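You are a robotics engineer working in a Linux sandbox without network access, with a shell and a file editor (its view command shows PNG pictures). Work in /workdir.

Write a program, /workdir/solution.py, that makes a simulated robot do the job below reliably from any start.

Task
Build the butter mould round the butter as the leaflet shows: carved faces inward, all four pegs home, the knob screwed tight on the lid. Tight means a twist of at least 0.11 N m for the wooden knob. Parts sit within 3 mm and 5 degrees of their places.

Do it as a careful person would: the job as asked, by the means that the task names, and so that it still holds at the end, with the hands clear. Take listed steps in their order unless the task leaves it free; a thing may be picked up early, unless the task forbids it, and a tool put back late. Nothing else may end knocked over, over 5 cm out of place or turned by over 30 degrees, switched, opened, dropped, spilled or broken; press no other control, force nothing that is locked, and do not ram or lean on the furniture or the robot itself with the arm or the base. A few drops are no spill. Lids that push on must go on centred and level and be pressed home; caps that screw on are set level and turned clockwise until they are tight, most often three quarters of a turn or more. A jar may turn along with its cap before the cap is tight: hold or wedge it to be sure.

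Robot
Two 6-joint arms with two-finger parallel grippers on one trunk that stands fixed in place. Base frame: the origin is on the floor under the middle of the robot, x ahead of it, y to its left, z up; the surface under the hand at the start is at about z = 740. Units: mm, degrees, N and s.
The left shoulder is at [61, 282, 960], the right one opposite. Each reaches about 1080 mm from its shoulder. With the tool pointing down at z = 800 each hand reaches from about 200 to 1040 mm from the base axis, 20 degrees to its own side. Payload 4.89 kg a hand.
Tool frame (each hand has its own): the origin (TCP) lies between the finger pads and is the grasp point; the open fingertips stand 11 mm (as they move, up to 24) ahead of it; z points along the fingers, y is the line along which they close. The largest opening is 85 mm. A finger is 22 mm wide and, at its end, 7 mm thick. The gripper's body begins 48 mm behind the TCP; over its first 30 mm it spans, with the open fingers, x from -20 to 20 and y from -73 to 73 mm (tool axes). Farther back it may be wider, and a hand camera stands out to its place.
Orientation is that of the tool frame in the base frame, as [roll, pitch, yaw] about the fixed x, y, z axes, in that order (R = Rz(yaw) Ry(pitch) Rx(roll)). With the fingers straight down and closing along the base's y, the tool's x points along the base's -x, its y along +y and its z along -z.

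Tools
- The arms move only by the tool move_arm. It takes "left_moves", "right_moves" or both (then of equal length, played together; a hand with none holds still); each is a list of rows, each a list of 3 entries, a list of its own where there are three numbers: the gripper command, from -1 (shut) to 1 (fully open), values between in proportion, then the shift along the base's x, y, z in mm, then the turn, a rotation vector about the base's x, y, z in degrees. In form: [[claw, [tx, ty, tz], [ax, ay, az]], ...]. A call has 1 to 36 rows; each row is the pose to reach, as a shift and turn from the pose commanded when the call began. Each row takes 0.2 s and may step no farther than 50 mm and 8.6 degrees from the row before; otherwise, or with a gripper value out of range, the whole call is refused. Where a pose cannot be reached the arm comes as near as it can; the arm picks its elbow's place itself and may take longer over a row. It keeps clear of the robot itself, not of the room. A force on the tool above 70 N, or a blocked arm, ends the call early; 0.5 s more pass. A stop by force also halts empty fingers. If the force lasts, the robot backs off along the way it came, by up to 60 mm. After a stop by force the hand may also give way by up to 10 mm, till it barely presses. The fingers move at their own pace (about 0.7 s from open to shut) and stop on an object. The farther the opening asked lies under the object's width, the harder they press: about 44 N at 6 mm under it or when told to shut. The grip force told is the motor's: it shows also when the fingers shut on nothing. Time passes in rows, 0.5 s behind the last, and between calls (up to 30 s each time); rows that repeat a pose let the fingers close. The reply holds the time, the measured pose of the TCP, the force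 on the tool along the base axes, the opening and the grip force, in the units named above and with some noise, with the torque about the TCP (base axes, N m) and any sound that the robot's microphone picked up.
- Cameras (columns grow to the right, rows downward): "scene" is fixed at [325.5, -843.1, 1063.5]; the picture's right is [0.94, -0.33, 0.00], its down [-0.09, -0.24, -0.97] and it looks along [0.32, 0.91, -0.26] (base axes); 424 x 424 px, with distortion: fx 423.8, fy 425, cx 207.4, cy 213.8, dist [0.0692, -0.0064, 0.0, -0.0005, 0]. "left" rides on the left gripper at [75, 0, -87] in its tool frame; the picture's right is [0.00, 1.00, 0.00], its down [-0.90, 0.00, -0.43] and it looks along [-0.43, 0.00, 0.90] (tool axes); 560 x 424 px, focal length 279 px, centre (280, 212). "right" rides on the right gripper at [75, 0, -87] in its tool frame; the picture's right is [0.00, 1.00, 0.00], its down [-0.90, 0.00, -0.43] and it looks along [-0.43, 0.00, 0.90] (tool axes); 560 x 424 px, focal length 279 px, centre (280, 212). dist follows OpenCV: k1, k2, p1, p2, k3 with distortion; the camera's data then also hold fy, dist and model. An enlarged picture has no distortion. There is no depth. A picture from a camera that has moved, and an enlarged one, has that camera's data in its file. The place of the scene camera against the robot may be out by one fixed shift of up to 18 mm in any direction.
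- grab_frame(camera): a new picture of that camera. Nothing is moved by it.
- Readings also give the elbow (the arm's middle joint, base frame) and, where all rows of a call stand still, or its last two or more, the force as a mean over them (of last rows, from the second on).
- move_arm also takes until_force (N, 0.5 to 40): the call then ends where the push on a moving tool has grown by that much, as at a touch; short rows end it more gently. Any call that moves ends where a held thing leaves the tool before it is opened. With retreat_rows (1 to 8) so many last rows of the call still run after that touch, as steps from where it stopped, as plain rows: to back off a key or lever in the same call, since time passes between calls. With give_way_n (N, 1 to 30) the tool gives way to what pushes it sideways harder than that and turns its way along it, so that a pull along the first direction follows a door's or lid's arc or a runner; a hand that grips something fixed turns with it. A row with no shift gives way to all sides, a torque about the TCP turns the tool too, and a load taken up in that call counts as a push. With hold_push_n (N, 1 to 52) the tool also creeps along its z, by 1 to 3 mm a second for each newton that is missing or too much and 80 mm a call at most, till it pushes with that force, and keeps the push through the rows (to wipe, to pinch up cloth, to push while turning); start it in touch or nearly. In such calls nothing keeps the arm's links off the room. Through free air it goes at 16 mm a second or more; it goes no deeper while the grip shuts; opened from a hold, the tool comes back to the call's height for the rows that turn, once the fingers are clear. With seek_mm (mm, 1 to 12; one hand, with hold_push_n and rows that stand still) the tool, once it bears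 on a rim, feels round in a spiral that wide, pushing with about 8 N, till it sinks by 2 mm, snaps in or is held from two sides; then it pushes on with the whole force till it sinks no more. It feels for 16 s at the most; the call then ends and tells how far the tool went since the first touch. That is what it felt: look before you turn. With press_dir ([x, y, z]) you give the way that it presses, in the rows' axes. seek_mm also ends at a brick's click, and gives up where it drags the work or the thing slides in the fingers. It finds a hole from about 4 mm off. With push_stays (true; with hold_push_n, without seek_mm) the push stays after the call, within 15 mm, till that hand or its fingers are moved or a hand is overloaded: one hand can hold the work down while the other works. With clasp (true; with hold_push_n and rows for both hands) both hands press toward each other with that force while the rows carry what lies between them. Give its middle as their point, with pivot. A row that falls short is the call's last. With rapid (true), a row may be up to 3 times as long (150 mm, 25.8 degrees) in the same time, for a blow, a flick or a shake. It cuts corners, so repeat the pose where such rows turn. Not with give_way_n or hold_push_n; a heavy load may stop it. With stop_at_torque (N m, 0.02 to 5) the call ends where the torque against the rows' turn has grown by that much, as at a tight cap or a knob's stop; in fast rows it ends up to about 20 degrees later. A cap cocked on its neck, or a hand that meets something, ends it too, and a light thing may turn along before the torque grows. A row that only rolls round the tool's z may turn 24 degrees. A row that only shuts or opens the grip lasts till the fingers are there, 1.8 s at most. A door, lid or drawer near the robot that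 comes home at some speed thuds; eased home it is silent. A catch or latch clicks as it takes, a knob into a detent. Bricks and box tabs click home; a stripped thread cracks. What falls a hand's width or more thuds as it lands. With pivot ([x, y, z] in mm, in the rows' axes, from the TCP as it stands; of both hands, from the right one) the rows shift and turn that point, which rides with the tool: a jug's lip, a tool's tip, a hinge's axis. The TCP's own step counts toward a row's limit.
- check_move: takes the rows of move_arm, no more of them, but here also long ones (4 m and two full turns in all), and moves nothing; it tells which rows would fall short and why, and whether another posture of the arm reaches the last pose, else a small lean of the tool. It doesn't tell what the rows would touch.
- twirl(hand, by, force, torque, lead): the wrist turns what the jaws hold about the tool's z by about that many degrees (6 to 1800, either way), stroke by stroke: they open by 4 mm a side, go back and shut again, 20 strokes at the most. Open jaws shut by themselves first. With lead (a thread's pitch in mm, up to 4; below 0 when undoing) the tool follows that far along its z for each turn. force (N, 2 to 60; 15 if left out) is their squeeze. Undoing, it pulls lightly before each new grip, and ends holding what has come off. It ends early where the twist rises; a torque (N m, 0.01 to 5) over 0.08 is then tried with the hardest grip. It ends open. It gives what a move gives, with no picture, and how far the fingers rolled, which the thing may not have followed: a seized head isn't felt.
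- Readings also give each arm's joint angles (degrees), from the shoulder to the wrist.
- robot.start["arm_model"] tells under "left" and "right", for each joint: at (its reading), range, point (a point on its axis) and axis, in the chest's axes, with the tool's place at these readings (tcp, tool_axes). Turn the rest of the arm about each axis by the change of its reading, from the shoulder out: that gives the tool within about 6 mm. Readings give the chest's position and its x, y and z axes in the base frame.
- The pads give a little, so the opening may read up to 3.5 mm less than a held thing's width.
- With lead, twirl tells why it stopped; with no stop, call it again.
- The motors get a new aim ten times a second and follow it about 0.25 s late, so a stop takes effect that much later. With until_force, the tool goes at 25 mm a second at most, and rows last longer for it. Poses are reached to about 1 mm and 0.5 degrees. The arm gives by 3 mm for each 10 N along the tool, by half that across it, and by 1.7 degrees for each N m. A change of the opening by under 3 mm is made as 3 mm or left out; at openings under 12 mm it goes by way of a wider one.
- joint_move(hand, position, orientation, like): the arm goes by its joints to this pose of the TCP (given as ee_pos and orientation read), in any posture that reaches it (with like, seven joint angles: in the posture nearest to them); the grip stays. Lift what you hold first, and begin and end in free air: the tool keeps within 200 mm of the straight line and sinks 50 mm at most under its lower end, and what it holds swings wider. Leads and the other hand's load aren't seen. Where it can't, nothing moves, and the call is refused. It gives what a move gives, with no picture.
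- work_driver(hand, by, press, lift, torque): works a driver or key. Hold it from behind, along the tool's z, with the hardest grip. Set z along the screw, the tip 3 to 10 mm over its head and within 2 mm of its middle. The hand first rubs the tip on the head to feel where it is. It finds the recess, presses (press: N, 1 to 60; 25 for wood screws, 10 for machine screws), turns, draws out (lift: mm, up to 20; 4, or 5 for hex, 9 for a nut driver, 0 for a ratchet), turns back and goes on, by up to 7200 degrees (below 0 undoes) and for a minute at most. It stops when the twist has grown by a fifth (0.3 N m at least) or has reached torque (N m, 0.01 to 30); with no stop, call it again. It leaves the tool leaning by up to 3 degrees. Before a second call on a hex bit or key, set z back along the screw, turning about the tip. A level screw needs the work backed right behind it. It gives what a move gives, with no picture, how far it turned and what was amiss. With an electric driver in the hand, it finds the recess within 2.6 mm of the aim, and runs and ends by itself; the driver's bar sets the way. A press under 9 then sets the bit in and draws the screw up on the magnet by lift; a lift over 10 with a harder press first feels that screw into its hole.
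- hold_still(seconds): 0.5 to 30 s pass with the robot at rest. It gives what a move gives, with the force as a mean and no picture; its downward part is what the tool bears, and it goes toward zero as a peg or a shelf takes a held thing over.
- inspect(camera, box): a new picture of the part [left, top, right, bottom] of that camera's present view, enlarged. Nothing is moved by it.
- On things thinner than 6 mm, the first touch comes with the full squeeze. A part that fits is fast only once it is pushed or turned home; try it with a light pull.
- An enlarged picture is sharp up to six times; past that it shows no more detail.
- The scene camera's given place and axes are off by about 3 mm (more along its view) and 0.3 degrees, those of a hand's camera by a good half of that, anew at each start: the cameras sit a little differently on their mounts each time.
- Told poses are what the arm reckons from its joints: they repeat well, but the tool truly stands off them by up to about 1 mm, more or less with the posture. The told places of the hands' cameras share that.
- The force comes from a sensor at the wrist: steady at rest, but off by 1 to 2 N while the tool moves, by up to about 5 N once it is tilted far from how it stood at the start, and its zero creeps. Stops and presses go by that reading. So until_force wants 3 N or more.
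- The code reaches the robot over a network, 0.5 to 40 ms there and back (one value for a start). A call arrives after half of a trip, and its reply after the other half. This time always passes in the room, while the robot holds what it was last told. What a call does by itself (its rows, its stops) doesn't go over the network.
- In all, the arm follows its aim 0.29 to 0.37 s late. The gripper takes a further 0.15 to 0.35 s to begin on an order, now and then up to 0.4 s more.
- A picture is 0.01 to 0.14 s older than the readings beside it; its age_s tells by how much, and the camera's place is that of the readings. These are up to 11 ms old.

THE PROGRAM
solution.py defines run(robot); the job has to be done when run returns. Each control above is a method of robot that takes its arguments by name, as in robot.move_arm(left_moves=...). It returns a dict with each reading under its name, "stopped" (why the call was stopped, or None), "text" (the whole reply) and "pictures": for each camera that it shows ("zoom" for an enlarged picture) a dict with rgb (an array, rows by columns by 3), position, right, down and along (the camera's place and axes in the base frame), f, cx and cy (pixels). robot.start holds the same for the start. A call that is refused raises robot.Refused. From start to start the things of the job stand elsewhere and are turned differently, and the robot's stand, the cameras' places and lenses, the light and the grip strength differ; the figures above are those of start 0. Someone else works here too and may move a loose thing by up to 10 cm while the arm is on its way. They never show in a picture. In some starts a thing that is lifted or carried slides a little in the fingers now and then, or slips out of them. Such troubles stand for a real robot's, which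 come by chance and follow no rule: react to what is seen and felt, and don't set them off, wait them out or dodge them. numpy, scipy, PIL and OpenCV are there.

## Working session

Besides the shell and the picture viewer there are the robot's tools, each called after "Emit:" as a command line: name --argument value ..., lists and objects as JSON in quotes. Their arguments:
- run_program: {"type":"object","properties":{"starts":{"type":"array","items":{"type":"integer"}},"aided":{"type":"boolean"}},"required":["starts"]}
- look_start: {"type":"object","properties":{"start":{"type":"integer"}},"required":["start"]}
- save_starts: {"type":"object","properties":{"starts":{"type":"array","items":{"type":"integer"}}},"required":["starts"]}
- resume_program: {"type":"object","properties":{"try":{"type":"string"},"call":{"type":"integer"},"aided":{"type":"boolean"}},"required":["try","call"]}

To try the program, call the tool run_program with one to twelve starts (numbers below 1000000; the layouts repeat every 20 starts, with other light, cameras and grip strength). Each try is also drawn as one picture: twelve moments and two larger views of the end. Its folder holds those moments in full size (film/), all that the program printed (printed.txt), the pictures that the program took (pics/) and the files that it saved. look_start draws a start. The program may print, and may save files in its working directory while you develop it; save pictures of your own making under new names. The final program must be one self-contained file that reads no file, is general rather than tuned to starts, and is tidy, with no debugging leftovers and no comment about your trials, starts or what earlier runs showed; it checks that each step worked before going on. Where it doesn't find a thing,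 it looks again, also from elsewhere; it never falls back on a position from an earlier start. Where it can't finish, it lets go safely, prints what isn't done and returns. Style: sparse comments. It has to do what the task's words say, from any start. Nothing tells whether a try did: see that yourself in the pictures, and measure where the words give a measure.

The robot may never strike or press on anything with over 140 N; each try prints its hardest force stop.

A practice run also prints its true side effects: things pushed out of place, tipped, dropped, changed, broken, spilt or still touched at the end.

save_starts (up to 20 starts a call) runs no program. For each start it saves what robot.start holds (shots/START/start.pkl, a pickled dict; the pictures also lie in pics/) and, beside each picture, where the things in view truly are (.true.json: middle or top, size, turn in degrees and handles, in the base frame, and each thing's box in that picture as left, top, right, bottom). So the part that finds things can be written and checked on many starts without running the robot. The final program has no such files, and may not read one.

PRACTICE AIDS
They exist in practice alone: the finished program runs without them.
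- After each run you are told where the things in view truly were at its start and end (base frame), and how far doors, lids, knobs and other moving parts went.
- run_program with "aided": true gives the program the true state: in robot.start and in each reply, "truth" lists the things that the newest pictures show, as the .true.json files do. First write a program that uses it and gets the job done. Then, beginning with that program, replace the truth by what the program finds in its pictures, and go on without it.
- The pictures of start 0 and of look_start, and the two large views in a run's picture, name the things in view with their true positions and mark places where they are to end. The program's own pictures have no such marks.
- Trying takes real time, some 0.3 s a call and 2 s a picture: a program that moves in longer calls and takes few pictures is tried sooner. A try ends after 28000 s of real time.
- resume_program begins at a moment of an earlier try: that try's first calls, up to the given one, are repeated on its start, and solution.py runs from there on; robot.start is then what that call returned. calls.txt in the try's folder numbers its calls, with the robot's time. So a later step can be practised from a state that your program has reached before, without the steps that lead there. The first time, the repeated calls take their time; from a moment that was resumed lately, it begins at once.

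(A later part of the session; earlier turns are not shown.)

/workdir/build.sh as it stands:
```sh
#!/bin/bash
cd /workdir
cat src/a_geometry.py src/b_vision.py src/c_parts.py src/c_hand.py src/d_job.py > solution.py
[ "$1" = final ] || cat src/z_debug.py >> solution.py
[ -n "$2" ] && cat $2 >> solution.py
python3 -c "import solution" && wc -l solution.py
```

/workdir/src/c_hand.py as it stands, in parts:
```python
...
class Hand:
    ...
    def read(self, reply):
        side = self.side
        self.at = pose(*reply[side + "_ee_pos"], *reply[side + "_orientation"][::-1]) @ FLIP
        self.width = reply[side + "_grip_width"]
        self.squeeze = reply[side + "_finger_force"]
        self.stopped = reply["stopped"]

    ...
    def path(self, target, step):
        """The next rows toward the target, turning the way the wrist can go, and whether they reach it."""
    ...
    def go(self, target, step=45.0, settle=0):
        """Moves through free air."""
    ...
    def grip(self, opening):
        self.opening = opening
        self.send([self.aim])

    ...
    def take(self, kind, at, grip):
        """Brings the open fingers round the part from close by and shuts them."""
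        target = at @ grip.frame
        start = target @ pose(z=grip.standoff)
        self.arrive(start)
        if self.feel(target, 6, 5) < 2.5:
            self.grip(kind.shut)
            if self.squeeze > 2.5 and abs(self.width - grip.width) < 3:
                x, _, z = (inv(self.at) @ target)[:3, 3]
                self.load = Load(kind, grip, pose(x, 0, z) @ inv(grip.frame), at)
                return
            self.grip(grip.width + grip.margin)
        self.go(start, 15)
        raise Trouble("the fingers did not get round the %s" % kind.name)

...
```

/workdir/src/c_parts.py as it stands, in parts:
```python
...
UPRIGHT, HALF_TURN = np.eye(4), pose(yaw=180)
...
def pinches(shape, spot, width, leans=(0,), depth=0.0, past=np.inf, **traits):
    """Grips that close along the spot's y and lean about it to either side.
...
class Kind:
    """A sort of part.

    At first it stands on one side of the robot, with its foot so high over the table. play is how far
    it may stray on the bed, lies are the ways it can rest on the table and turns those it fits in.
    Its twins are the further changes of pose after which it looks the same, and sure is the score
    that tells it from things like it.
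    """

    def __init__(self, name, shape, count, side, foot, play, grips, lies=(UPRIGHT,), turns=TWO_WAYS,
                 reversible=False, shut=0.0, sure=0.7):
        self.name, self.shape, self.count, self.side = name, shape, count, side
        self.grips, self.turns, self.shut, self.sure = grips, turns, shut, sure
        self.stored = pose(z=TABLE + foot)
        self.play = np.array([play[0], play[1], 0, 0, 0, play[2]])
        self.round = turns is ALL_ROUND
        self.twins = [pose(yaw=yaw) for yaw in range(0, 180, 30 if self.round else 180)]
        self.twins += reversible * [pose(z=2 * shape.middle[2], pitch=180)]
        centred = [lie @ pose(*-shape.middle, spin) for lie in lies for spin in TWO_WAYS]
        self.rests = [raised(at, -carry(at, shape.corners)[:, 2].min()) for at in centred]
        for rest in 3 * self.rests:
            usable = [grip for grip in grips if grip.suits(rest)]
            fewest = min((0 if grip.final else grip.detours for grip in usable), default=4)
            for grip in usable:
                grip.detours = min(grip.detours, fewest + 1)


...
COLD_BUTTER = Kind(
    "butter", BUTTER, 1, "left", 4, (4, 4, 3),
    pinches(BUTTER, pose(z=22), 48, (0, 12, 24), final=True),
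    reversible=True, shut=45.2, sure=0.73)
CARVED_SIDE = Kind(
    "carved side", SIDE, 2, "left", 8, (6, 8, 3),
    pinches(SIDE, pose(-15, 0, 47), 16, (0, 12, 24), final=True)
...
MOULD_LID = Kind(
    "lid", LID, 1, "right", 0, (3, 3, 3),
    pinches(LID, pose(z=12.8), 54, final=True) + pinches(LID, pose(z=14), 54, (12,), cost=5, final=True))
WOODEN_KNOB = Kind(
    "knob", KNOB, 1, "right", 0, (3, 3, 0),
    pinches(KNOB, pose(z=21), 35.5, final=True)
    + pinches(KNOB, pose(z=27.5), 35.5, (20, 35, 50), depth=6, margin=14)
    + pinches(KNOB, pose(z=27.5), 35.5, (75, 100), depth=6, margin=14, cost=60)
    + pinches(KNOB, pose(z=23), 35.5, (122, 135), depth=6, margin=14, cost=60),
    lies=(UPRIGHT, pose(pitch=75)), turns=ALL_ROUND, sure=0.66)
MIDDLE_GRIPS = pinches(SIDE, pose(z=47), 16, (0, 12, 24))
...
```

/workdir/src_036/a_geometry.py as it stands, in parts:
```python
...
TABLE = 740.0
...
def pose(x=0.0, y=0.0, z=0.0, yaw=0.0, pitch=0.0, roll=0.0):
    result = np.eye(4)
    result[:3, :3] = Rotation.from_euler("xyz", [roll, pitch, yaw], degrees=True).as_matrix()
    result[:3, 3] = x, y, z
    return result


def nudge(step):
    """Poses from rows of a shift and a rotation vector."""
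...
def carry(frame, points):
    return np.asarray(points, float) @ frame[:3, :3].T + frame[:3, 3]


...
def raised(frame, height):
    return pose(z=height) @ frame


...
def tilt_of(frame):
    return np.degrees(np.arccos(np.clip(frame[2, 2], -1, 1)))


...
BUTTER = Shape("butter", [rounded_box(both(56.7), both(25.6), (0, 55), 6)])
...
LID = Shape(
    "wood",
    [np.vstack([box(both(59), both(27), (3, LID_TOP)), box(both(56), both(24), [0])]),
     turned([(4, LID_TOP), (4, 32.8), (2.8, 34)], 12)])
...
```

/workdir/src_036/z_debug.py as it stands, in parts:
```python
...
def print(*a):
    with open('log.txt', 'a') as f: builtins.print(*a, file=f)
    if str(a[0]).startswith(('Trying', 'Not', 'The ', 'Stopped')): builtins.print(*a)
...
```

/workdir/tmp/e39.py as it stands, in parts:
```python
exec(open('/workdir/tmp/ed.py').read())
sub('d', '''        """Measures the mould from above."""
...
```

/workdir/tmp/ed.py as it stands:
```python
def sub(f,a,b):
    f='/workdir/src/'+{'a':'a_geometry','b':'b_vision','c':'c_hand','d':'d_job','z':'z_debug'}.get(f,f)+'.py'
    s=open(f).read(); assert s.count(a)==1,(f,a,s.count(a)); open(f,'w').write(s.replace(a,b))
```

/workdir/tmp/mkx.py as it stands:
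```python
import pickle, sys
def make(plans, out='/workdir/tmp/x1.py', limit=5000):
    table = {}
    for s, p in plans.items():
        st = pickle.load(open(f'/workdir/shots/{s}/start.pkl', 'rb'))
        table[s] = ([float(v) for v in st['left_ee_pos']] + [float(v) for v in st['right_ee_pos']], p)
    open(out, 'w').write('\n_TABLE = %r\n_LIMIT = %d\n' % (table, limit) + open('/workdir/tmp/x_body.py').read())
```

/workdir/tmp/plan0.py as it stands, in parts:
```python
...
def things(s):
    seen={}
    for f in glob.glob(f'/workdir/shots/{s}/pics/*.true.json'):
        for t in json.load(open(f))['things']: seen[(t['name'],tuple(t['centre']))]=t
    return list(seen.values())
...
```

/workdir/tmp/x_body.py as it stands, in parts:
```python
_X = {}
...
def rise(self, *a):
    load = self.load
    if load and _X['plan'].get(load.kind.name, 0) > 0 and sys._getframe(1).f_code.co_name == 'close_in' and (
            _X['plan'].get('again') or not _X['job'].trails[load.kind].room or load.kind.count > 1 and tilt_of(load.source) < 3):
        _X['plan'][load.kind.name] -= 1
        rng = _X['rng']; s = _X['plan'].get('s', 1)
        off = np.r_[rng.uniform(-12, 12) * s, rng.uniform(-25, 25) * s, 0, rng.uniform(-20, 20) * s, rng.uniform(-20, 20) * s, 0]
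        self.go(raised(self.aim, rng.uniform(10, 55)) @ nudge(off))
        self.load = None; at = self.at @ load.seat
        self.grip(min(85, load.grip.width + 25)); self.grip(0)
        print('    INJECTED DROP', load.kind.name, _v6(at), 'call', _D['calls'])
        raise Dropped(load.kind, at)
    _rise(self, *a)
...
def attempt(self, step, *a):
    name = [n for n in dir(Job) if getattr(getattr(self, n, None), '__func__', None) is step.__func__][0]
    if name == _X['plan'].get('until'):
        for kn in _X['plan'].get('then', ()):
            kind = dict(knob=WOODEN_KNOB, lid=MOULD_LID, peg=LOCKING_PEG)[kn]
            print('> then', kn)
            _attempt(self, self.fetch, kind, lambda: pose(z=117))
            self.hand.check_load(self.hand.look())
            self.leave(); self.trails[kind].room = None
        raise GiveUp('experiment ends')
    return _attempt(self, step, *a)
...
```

View /workdir/tmp/o.png

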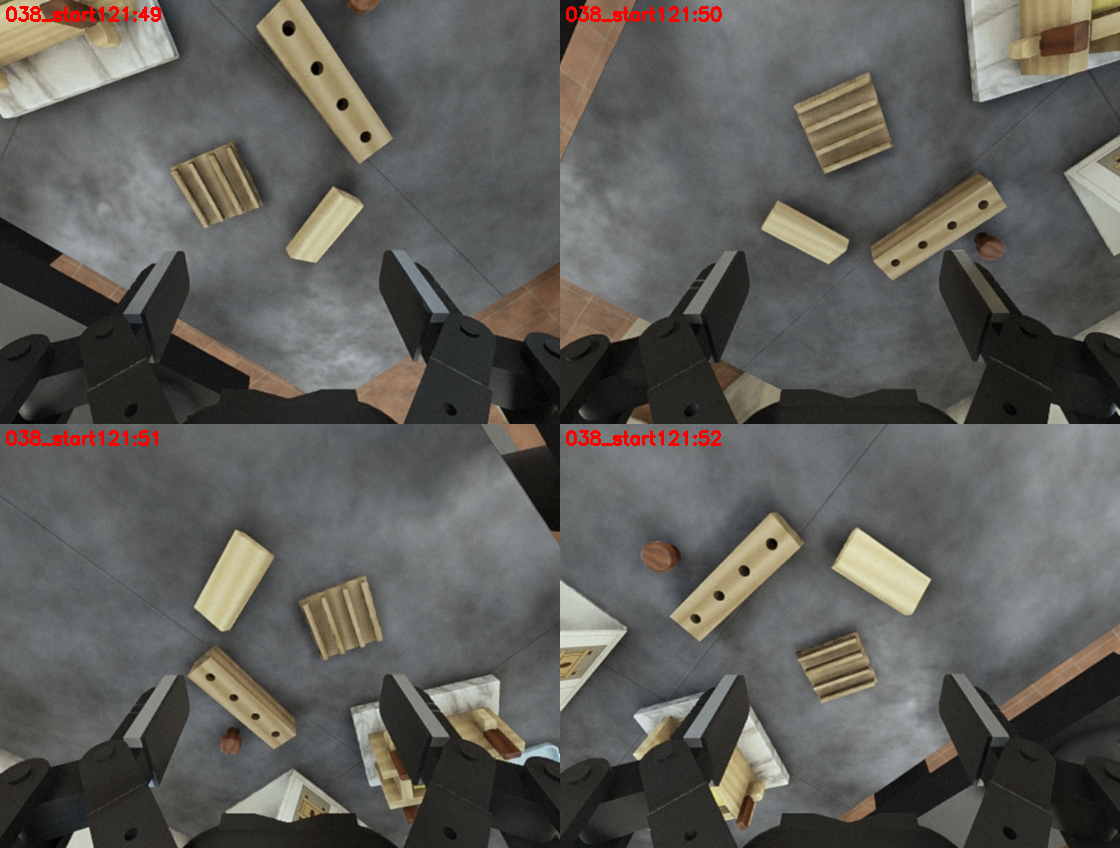

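```bash
cd /workdir; python3 - <<'EOF'
import sys; sys.path.insert(0,'/workdir/tmp')
exec(open('/workdir/tmp/plan0.py').read().split("if __name__")[0])
for s in range(0,40,5):
    for t in things(s):
        if t['name'] in('cold butter','mould lid'): print(s,t['name'],t.get('size'),{k:v for k,v in t.items() if k not in('name','size','box','centre')})
EOF
rm -f log.txt v0*.pkl; grep -h -A8 "INJECTED DROP butter" runs/03*/log.txt | grep -E "INJ|search|leads"; grep -h -A12 "INJECTED DROP butter" runs/03*/log.txt | grep -E "leads"; grep -h -A12 "INJECTED DROP lid" runs/03*/log.txt | grep -E "INJ|leads"
```

```text
0 cold butter [113.0, 51.0, 55.0] {'yaw': -115.0, 'tilt': 0, 'foot_top_z': [744.0, 799.0]}
0 mould lid [118.0, 54.0, 34.0] {'yaw': -17.0, 'tilt': 0, 'foot_top_z': [740.0, 774.0]}
5 cold butter [113.0, 51.0, 55.0] {'yaw': -88.0, 'tilt': 0, 'foot_top_z': [744.0, 799.0]}
5 mould lid [118.0, 54.0, 34.0] {'yaw': 0.0, 'tilt': 0, 'foot_top_z': [740.0, 774.0]}
10 cold butter [113.0, 51.0, 55.0] {'yaw': -56.0, 'tilt': 0, 'foot_top_z': [744.0, 799.0]}
10 mould lid [118.0, 54.0, 34.0] {'yaw': 136.0, 'tilt': 0, 'foot_top_z': [740.0, 774.0]}
15 cold butter [113.0, 51.0, 55.0] {'yaw': -76.0, 'tilt': 0, 'foot_top_z': [744.0, 799.0]}
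15 mould lid [118.0, 54.0, 34.0] {'yaw': 179.0, 'tilt': 0, 'foot_top_z': [740.0, 774.0]}
20 cold butter [113.0, 51.0, 55.0] {'yaw': -115.0, 'tilt': 0, 'foot_top_z': [744.0, 799.0]}
20 mould lid [118.0, 54.0, 34.0] {'yaw': -17.0, 'tilt': 0, 'foot_top_z': [740.0, 774.0]}
25 cold butter [113.0, 51.0, 55.0] {'yaw': -88.0, 'tilt': 0, 'foot_top_z': [744.0, 799.0]}
25 mould lid [118.0, 54.0, 34.0] {'yaw': 0.0, 'tilt': 0, 'foot_top_z': [740.0, 774.0]}
30 cold butter [113.0, 51.0, 55.0] {'yaw': -56.0, 'tilt': 0, 'foot_top_z': [744.0, 799.0]}
30 mould lid [118.0, 54.0, 34.0] {'yaw': 136.0, 'tilt': 0, 'foot_top_z': [740.0, 774.0]}
35 cold butter [113.0, 51.0, 55.0] {'yaw': -76.0, 'tilt': 0, 'foot_top_z': [744.0, 799.0]}
35 mould lid [118.0, 54.0, 34.0] {'yaw': 179.0, 'tilt': 0, 'foot_top_z': [740.0, 774.0]}
    INJECTED DROP butter [479.4 254.5 805.1  58.4  18.4] call 223
    search 0.96
    INJECTED DROP butter [556.8 228.1 808.2  90.2   6.4] call 176
    search 0.95
    INJECTED DROP butter [497.4 306.6 839.2  85.5  12.6] call 269
    search 0.97
    leads [ 479.6  253.3  745.1 -123.5    0. ] err [-1.4  0.3  1.6] yaw 0.5 tilt 0
    leads [557.1 231.3 745.1 -83.6   0. ] err [0.1 0.3 1.6] yaw 0.4 tilt 0
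    leads [498.  307.8 744.9  80.7   0. ] 
    INJECTED DROP lid [ 777.9 -524.8  810.2  135.6    4.4] call 224
    leads [ 781.1 -518.1  740.   -42.8    0. ] err [ 0.1 -0.1  0. ] yaw 0.2 tilt 0
    INJECTED DROP lid [ 640.1 -469.4  803.2   57.8   19.7] call 114
    leads [ 632.7 -460.8  740.   -95.     0. ] err [ 0.7 -0.8  0. ] yaw -0.0 tilt 0
    INJECTED DROP lid [ 433.1 -550.7  834.7  -45.3   19.1] call 224
    leads [ 434.5 -551.6  740.   171.8    0. ] err [ 0.5 -1.6  0. ] yaw -0.2 tilt 0
    INJECTED DROP lid [ 495.9 -544.2  792.2  133.2   16.9] call 372
    leads [ 497.1 -545.2  740.   -42.     0. ] err [0.1 0.8 0. ] yaw -0.0 tilt 0
```

```bash
cd /workdir; cat > tmp/e40.py <<'EOF'
exec(open('/workdir/tmp/ed.py').read())
sub('c_parts', '''    Its twins are the further changes of pose after which it looks the same, and sure is the score
    that tells it from things like it.
''', '''    Its twins are the further changes of pose after which it looks the same. bite is how far the fingers
    may shut under its width, and sure is the score that tells it from things like it.
''')
sub('c_parts', "shut=0.0, sure=0.7):", "bite=np.inf, sure=0.7):")
sub('c_parts', "self.grips, self.turns, self.shut, self.sure = grips, turns, shut, sure", "self.grips, self.turns, self.bite, self.sure = grips, turns, bite, sure")
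sub('c_parts', '''    pinches(BUTTER, pose(z=22), 48, (0, 12, 24), final=True),
    reversible=True, shut=45.2, sure=0.73)''', '''    pinches(BUTTER, pose(z=22), 48, (0, 12, 24), final=True)
    + pinches(BUTTER, pose(z=27.5), 48, (45,), depth=4)
    + pinches(BUTTER, pose(z=27.5, roll=90), 51.8, (0, 45), depth=4),
    lies=(UPRIGHT, pose(pitch=90), pose(roll=90)), reversible=True, bite=2.8, sure=0.73)''')
sub('c_parts', '''    pinches(LID, pose(z=12.8), 54, final=True) + pinches(LID, pose(z=14), 54, (12,), cost=5, final=True))
''', '''    pinches(LID, pose(z=12.8), 54, final=True)
    + pinches(LID, pose(z=14), 54, (12,), cost=5, final=True)
    + pinches(LID, pose(z=11), 54, (45,), margin=12)
    + pinches(LID, pose(z=7.5), 54, (135,), margin=8)
    + pinches(LID, pose(z=11), 54, (180,), depth=3, margin=8)
    + pinches(LID, pose(35, 0, 11.15, roll=90), 22.3, (0, 45), margin=12),
    lies=(UPRIGHT, pose(pitch=90), pose(roll=90), pose(roll=154.3)))
''')
sub('c', "self.grip(kind.shut)", "self.grip(max(grip.width - kind.bite, 0))")
EOF
python3 tmp/e40.py; ./build.sh final; cat > tmp/p1.py <<'EOF'
exec(open('/workdir/tmp/plan0.py').read().split("if __name__")[0])
for kind in (MOULD_LID,COLD_BUTTER):
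    print(kind.name)
    for i,g in enumerate(kind.grips):
        print(i,'w',g.width,'axis',g.frame[:3,2].round(2).tolist(),'det',g.detours,'standoff %.0f'%g.standoff,['%.0f/%.1f'%(tilt_of(r@g.frame),carry(r@g.frame,g.sweep)[:,2].min()) if tilt_of(r@g.frame)<70 else '-' for r in kind.rests])
EOF
python3 tmp/p1.py
```

```text
1753 solution.py
lid
0 w 54 axis [0.0, 0.0, 1.0] det 1 standoff 31 ['0/12.8', '0/12.8', '-', '-', '-', '-', '-', '-']
1 w 54 axis [0.0, 0.0, 1.0] det 1 standoff 31 ['0/12.8', '0/12.8', '-', '-', '-', '-', '-', '-']
2 w 54 axis [-0.21, 0.0, 0.98] det 1 standoff 30 ['12/11.7', '12/11.7', '-', '-', '-', '-', '-', '-']
3 w 54 axis [0.21, -0.0, 0.98] det 1 standoff 30 ['12/11.7', '12/11.7', '-', '-', '-', '-', '-', '-']
4 w 54 axis [0.21, 0.0, 0.98] det 1 standoff 30 ['12/11.7', '12/11.7', '-', '-', '-', '-', '-', '-']
5 w 54 axis [-0.21, 0.0, 0.98] det 1 standoff 30 ['12/11.7', '12/11.7', '-', '-', '-', '-', '-', '-']
6 w 54 axis [-0.71, 0.0, 0.71] det 1 standoff 60 ['45/3.2', '45/3.2', '45/51.2', '-', '-', '-', '-', '-']
7 w 54 axis [0.71, -0.0, 0.71] det 1 standoff 60 ['45/3.2', '45/3.2', '-', '45/51.2', '-', '-', '-', '-']
8 w 54 axis [0.71, 0.0, 0.71] det 1 standoff 60 ['45/3.2', '45/3.2', '-', '45/51.2', '-', '-', '-', '-']
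9 w 54 axis [-0.71, 0.0, 0.71] det 1 standoff 60 ['45/3.2', '45/3.2', '45/51.2', '-', '-', '-', '-', '-']
10 w 54 axis [-0.71, 0.0, -0.71] det 2 standoff 55 ['-', '-', '45/51.2', '-', '-', '-', '50/2.7', '50/2.7']
11 w 54 axis [0.71, -0.0, -0.71] det 2 standoff 55 ['-', '-', '-', '45/51.2', '-', '-', '50/2.7', '50/2.7']
12 w 54 axis [0.71, 0.0, -0.71] det 2 standoff 55 ['-', '-', '-', '45/51.2', '-', '-', '50/2.7', '50/2.7']
13 w 54 axis [-0.71, 0.0, -0.71] det 2 standoff 55 ['-', '-', '45/51.2', '-', '-', '-', '50/2.7', '50/2.7']
14 w 54 axis [-0.0, 0.0, -1.0] det 3 standoff 24 ['-', '-', '-', '-', '-', '-', '26/4.3', '26/4.3']
15 w 54 axis [0.0, -0.0, -1.0] det 3 standoff 24 ['-', '-', '-', '-', '-', '-', '26/4.3', '26/4.3']
16 w 54 axis [0.0, 0.0, -1.0] det 3 standoff 24 ['-', '-', '-', '-', '-', '-', '26/4.3', '26/4.3']
17 w 54 axis [-0.0, 0.0, -1.0] det 3 standoff 24 ['-', '-', '-', '-', '-', '-', '26/4.3', '26/4.3']
18 w 22.3 axis [-0.71, -0.71, 0.0] det 2 standoff 92 ['-', '-', '45/16.2', '-', '-', '45/19.2', '-', '-']
19 w 22.3 axis [0.71, 0.71, 0.0] det 2 standoff 92 ['-', '-', '-', '45/16.2', '45/19.2', '-', '-', '-']
20 w 22.3 axis [0.0, -1.0, 0.0] det 3 standoff 33 ['-', '-', '-', '-', '-', '0/27.0', '-', '64/-3.5']
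21 w 22.3 axis [0.0, 1.0, 0.0] det 3 standoff 33 ['-', '-', '-', '-', '0/27.0', '-', '64/-3.5', '-']
22 w 22.3 axis [0.71, -0.71, 0.0] det 2 standoff 42 ['-', '-', '-', '45/86.2', '-', '45/19.2', '-', '-']
23 w 22.3 axis [-0.71, 0.71, 0.0] det 2 standoff 42 ['-', '-', '45/86.2', '-', '45/19.2', '-', '-', '-']
butter
0 w 48 axis [-0.41, 0.0, 0.91] det 1 standoff 60 ['24/17.5', '24/17.5', '66/46.7', '-', '-', '-']
1 w 48 axis [0.41, -0.0, 0.91] det 1 standoff 60 ['24/17.5', '24/17.5', '-', '66/46.7', '-', '-']
2 w 48 axis [-0.21, 0.0, 0.98] det 1 standoff 52 ['12/19.7', '12/19.7', '-', '-', '-', '-']
3 w 48 axis [0.21, -0.0, 0.98] det 1 standoff 52 ['12/19.7', '12/19.7', '-', '-', '-', '-']
4 w 48 axis [0.0, 0.0, 1.0] det 1 standoff 42 ['0/22.0', '0/22.0', '-', '-', '-', '-']
5 w 48 axis [0.0, 0.0, 1.0] det 1 standoff 42 ['0/22.0', '0/22.0', '-', '-', '-', '-']
6 w 48 axis [0.21, 0.0, 0.98] det 1 standoff 52 ['12/19.7', '12/19.7', '-', '-', '-', '-']
7 w 48 axis [-0.21, 0.0, 0.98] det 1 standoff 52 ['12/19.7', '12/19.7', '-', '-', '-', '-']
8 w 48 axis [0.41, 0.0, 0.91] det 1 standoff 60 ['24/17.5', '24/17.5', '-', '66/6.5', '-', '-']
9 w 48 axis [-0.41, 0.0, 0.91] det 1 standoff 60 ['24/17.5', '24/17.5', '66/6.5', '-', '-', '-']
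10 w 48 axis [-0.71, 0.0, 0.71] det 1 standoff 70 ['45/16.9', '45/16.9', '45/46.1', '-', '-', '-']
11 w 48 axis [0.71, -0.0, 0.71] det 1 standoff 70 ['45/16.9', '45/16.9', '-', '45/46.1', '-', '-']
12 w 48 axis [0.71, 0.0, 0.71] det 1 standoff 70 ['45/16.9', '45/16.9', '-', '45/46.1', '-', '-']
13 w 48 axis [-0.71, 0.0, 0.71] det 1 standoff 70 ['45/16.9', '45/16.9', '45/46.1', '-', '-', '-']
14 w 51.8 axis [-0.71, -0.71, 0.0] det 2 standoff 69 ['-', '-', '45/46.1', '-', '-', '45/15.0']
15 w 51.8 axis [0.71, 0.71, 0.0] det 2 standoff 69 ['-', '-', '-', '45/46.1', '45/15.0', '-']
16 w 51.8 axis [0.0, -1.0, 0.0] det 3 standoff 39 ['-', '-', '-', '-', '-', '0/21.6']
17 w 51.8 axis [0.0, 1.0, 0.0] det 3 standoff 39 ['-', '-', '-', '-', '0/21.6', '-']
18 w 51.8 axis [0.71, -0.71, 0.0] det 2 standoff 69 ['-', '-', '-', '45/46.1', '-', '45/15.0']
19 w 51.8 axis [-0.71, 0.71, 0.0] det 2 standoff 69 ['-', '-', '45/46.1', '-', '45/15.0', '-']
```

```bash
cd /workdir; python3 - <<'EOF'
exec(open('/workdir/tmp/ed.py').read())
sub('c_parts', "pinches(LID, pose(z=11), 54, (180,), depth=3, margin=8)", "pinches(LID, pose(z=14, roll=180), 54, margin=8)")
s=open('/workdir/tmp/x_body.py').read()
s=s.replace("""        self.go(raised(self.aim, rng.uniform(10, 55)) @ nudge(off))
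""","""        if 'roll' in _X['plan']:
            if load.kind is COLD_BUTTER: self.go(raised(self.aim, 40))
            here = self.aim[:2, 3]; to = np.array(_X['plan'].get('to', here), float)
            self.go(raised(self.aim, 90)); self.go(pose(*to - here) @ self.aim)
            turns = [self.aim @ pose(roll=r * _X['plan']['roll']) for r in (1, -1)]
            self.go(min(turns, key=self.strain))
            self.go(raised(self.aim, TABLE + rng.uniform(*_X['plan']['h']) - self.aim[2, 3]))
        else:
            self.go(raised(self.aim, rng.uniform(10, 55)) @ nudge(off))
""")
s=s.replace("dict(knob=WOODEN_KNOB,","dict(butter=COLD_BUTTER, knob=WOODEN_KNOB,")
open('/workdir/tmp/x_body.py','w').write(s)
EOF
python3 - <<'EOF'
exec(open('/workdir/tmp/plan0.py').read().split("if __name__")[0])
for s in range(20,40):
    print(s,[(t['name'].split()[-1],*map(int,t['centre'][:2])) for t in things(s) if t['name'] in('cold butter','mould lid','wooden knob','long draining stand','marble bed')])
EOF
```

```text
20 [('bed', 653, 62), ('butter', 537, 344), ('lid', 452, -344), ('knob', 843, -272), ('stand', 752, 327)]
21 [('bed', 517, 21), ('butter', 440, 276), ('lid', 523, -446), ('knob', 745, -230), ('stand', 649, 311)]
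22 [('bed', 726, 20), ('butter', 616, 227), ('lid', 841, -431), ('knob', 663, -479), ('stand', 746, 307)]
23 [('bed', 602, -17), ('butter', 561, 194), ('lid', 542, -242), ('knob', 566, -412), ('stand', 722, 302)]
24 [('bed', 553, 5), ('butter', 409, 250), ('lid', 551, -387), ('knob', 757, -484), ('stand', 625, 263)]
25 [('bed', 707, 112), ('butter', 628, 381), ('lid', 681, -313), ('knob', 553, -255), ('stand', 756, 419)]
26 [('bed', 580, 10), ('butter', 486, 251), ('lid', 860, -371), ('knob', 596, -490), ('stand', 683, 275)]
27 [('bed', 528, -32), ('butter', 558, 223), ('lid', 778, -528), ('knob', 806, -207), ('stand', 689, 200)]
28 [('bed', 481, 9), ('butter', 512, 298), ('lid', 394, -277), ('knob', 799, -264), ('stand', 671, 301)]
29 [('bed', 434, 10), ('butter', 488, 280), ('lid', 634, -463), ('knob', 850, -396), ('stand', 641, 316)]
30 [('bed', 544, -91), ('butter', 448, 159), ('lid', 623, -533), ('knob', 782, -300), ('stand', 681, 203)]
31 [('bed', 656, -71), ('butter', 522, 226), ('lid', 529, -464), ('knob', 824, -271), ('stand', 716, 265)]
32 [('bed', 634, -88), ('butter', 544, 157), ('lid', 834, -439), ('knob', 539, -489), ('stand', 731, 218)]
33 [('bed', 502, -104), ('butter', 508, 169), ('lid', 519, -525), ('knob', 771, -193), ('stand', 712, 199)]
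34 [('bed', 546, 4), ('butter', 462, 231), ('lid', 732, -446), ('knob', 506, -447), ('stand', 658, 281)]
35 [('bed', 461, -42), ('butter', 584, 245), ('lid', 604, -533), ('knob', 740, -175), ('stand', 744, 212)]
36 [('bed', 504, 26), ('butter', 517, 291), ('lid', 482, -288), ('knob', 773, -478), ('stand', 711, 211)]
37 [('bed', 609, 7), ('butter', 496, 274), ('lid', 771, -441), ('knob', 441, -262), ('stand', 701, 309)]
38 [('bed', 474, -6), ('butter', 459, 258), ('lid', 691, -422), ('knob', 703, -232), ('stand', 621, 235)]
39 [('bed', 596, 3), ('butter', 530, 256), ('lid', 493, -422), ('knob', 697, -201), ('stand', 676, 265)]
```

Emit:
save_starts --starts '[121]'

```text
shots/121: start.pkl, pics/000_scene.true.json, pics/000_right.true.json, pics/000_left.true.json
```

```bash
cd /workdir; python3 - <<'EOF'
import sys; sys.path.insert(0,'tmp')
from mkx import make
P={121:{'twirl':1}}
for s in (20,24,26,28,29): P[s]={'butter':2,'until':'add_end','then':['butter']*2,'roll':58,'h':(75,130),'to':(500,480)}
for s,h in ((22,(70,110)),(27,(100,200)),(30,(100,200)),(33,(70,110)),(34,(120,220)),(38,(120,220))): P[s]={'lid':3,'until':'add_end','then':['lid']*3,'roll':60,'h':h}
P[22]['to']=(520,-450); P[27]['to']=(480,-500)
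make(P,limit=4000)
EOF
./build.sh debug tmp/x1.py; rm -f log.txt v0*.pkl
```

```text
1911 solution.py
```

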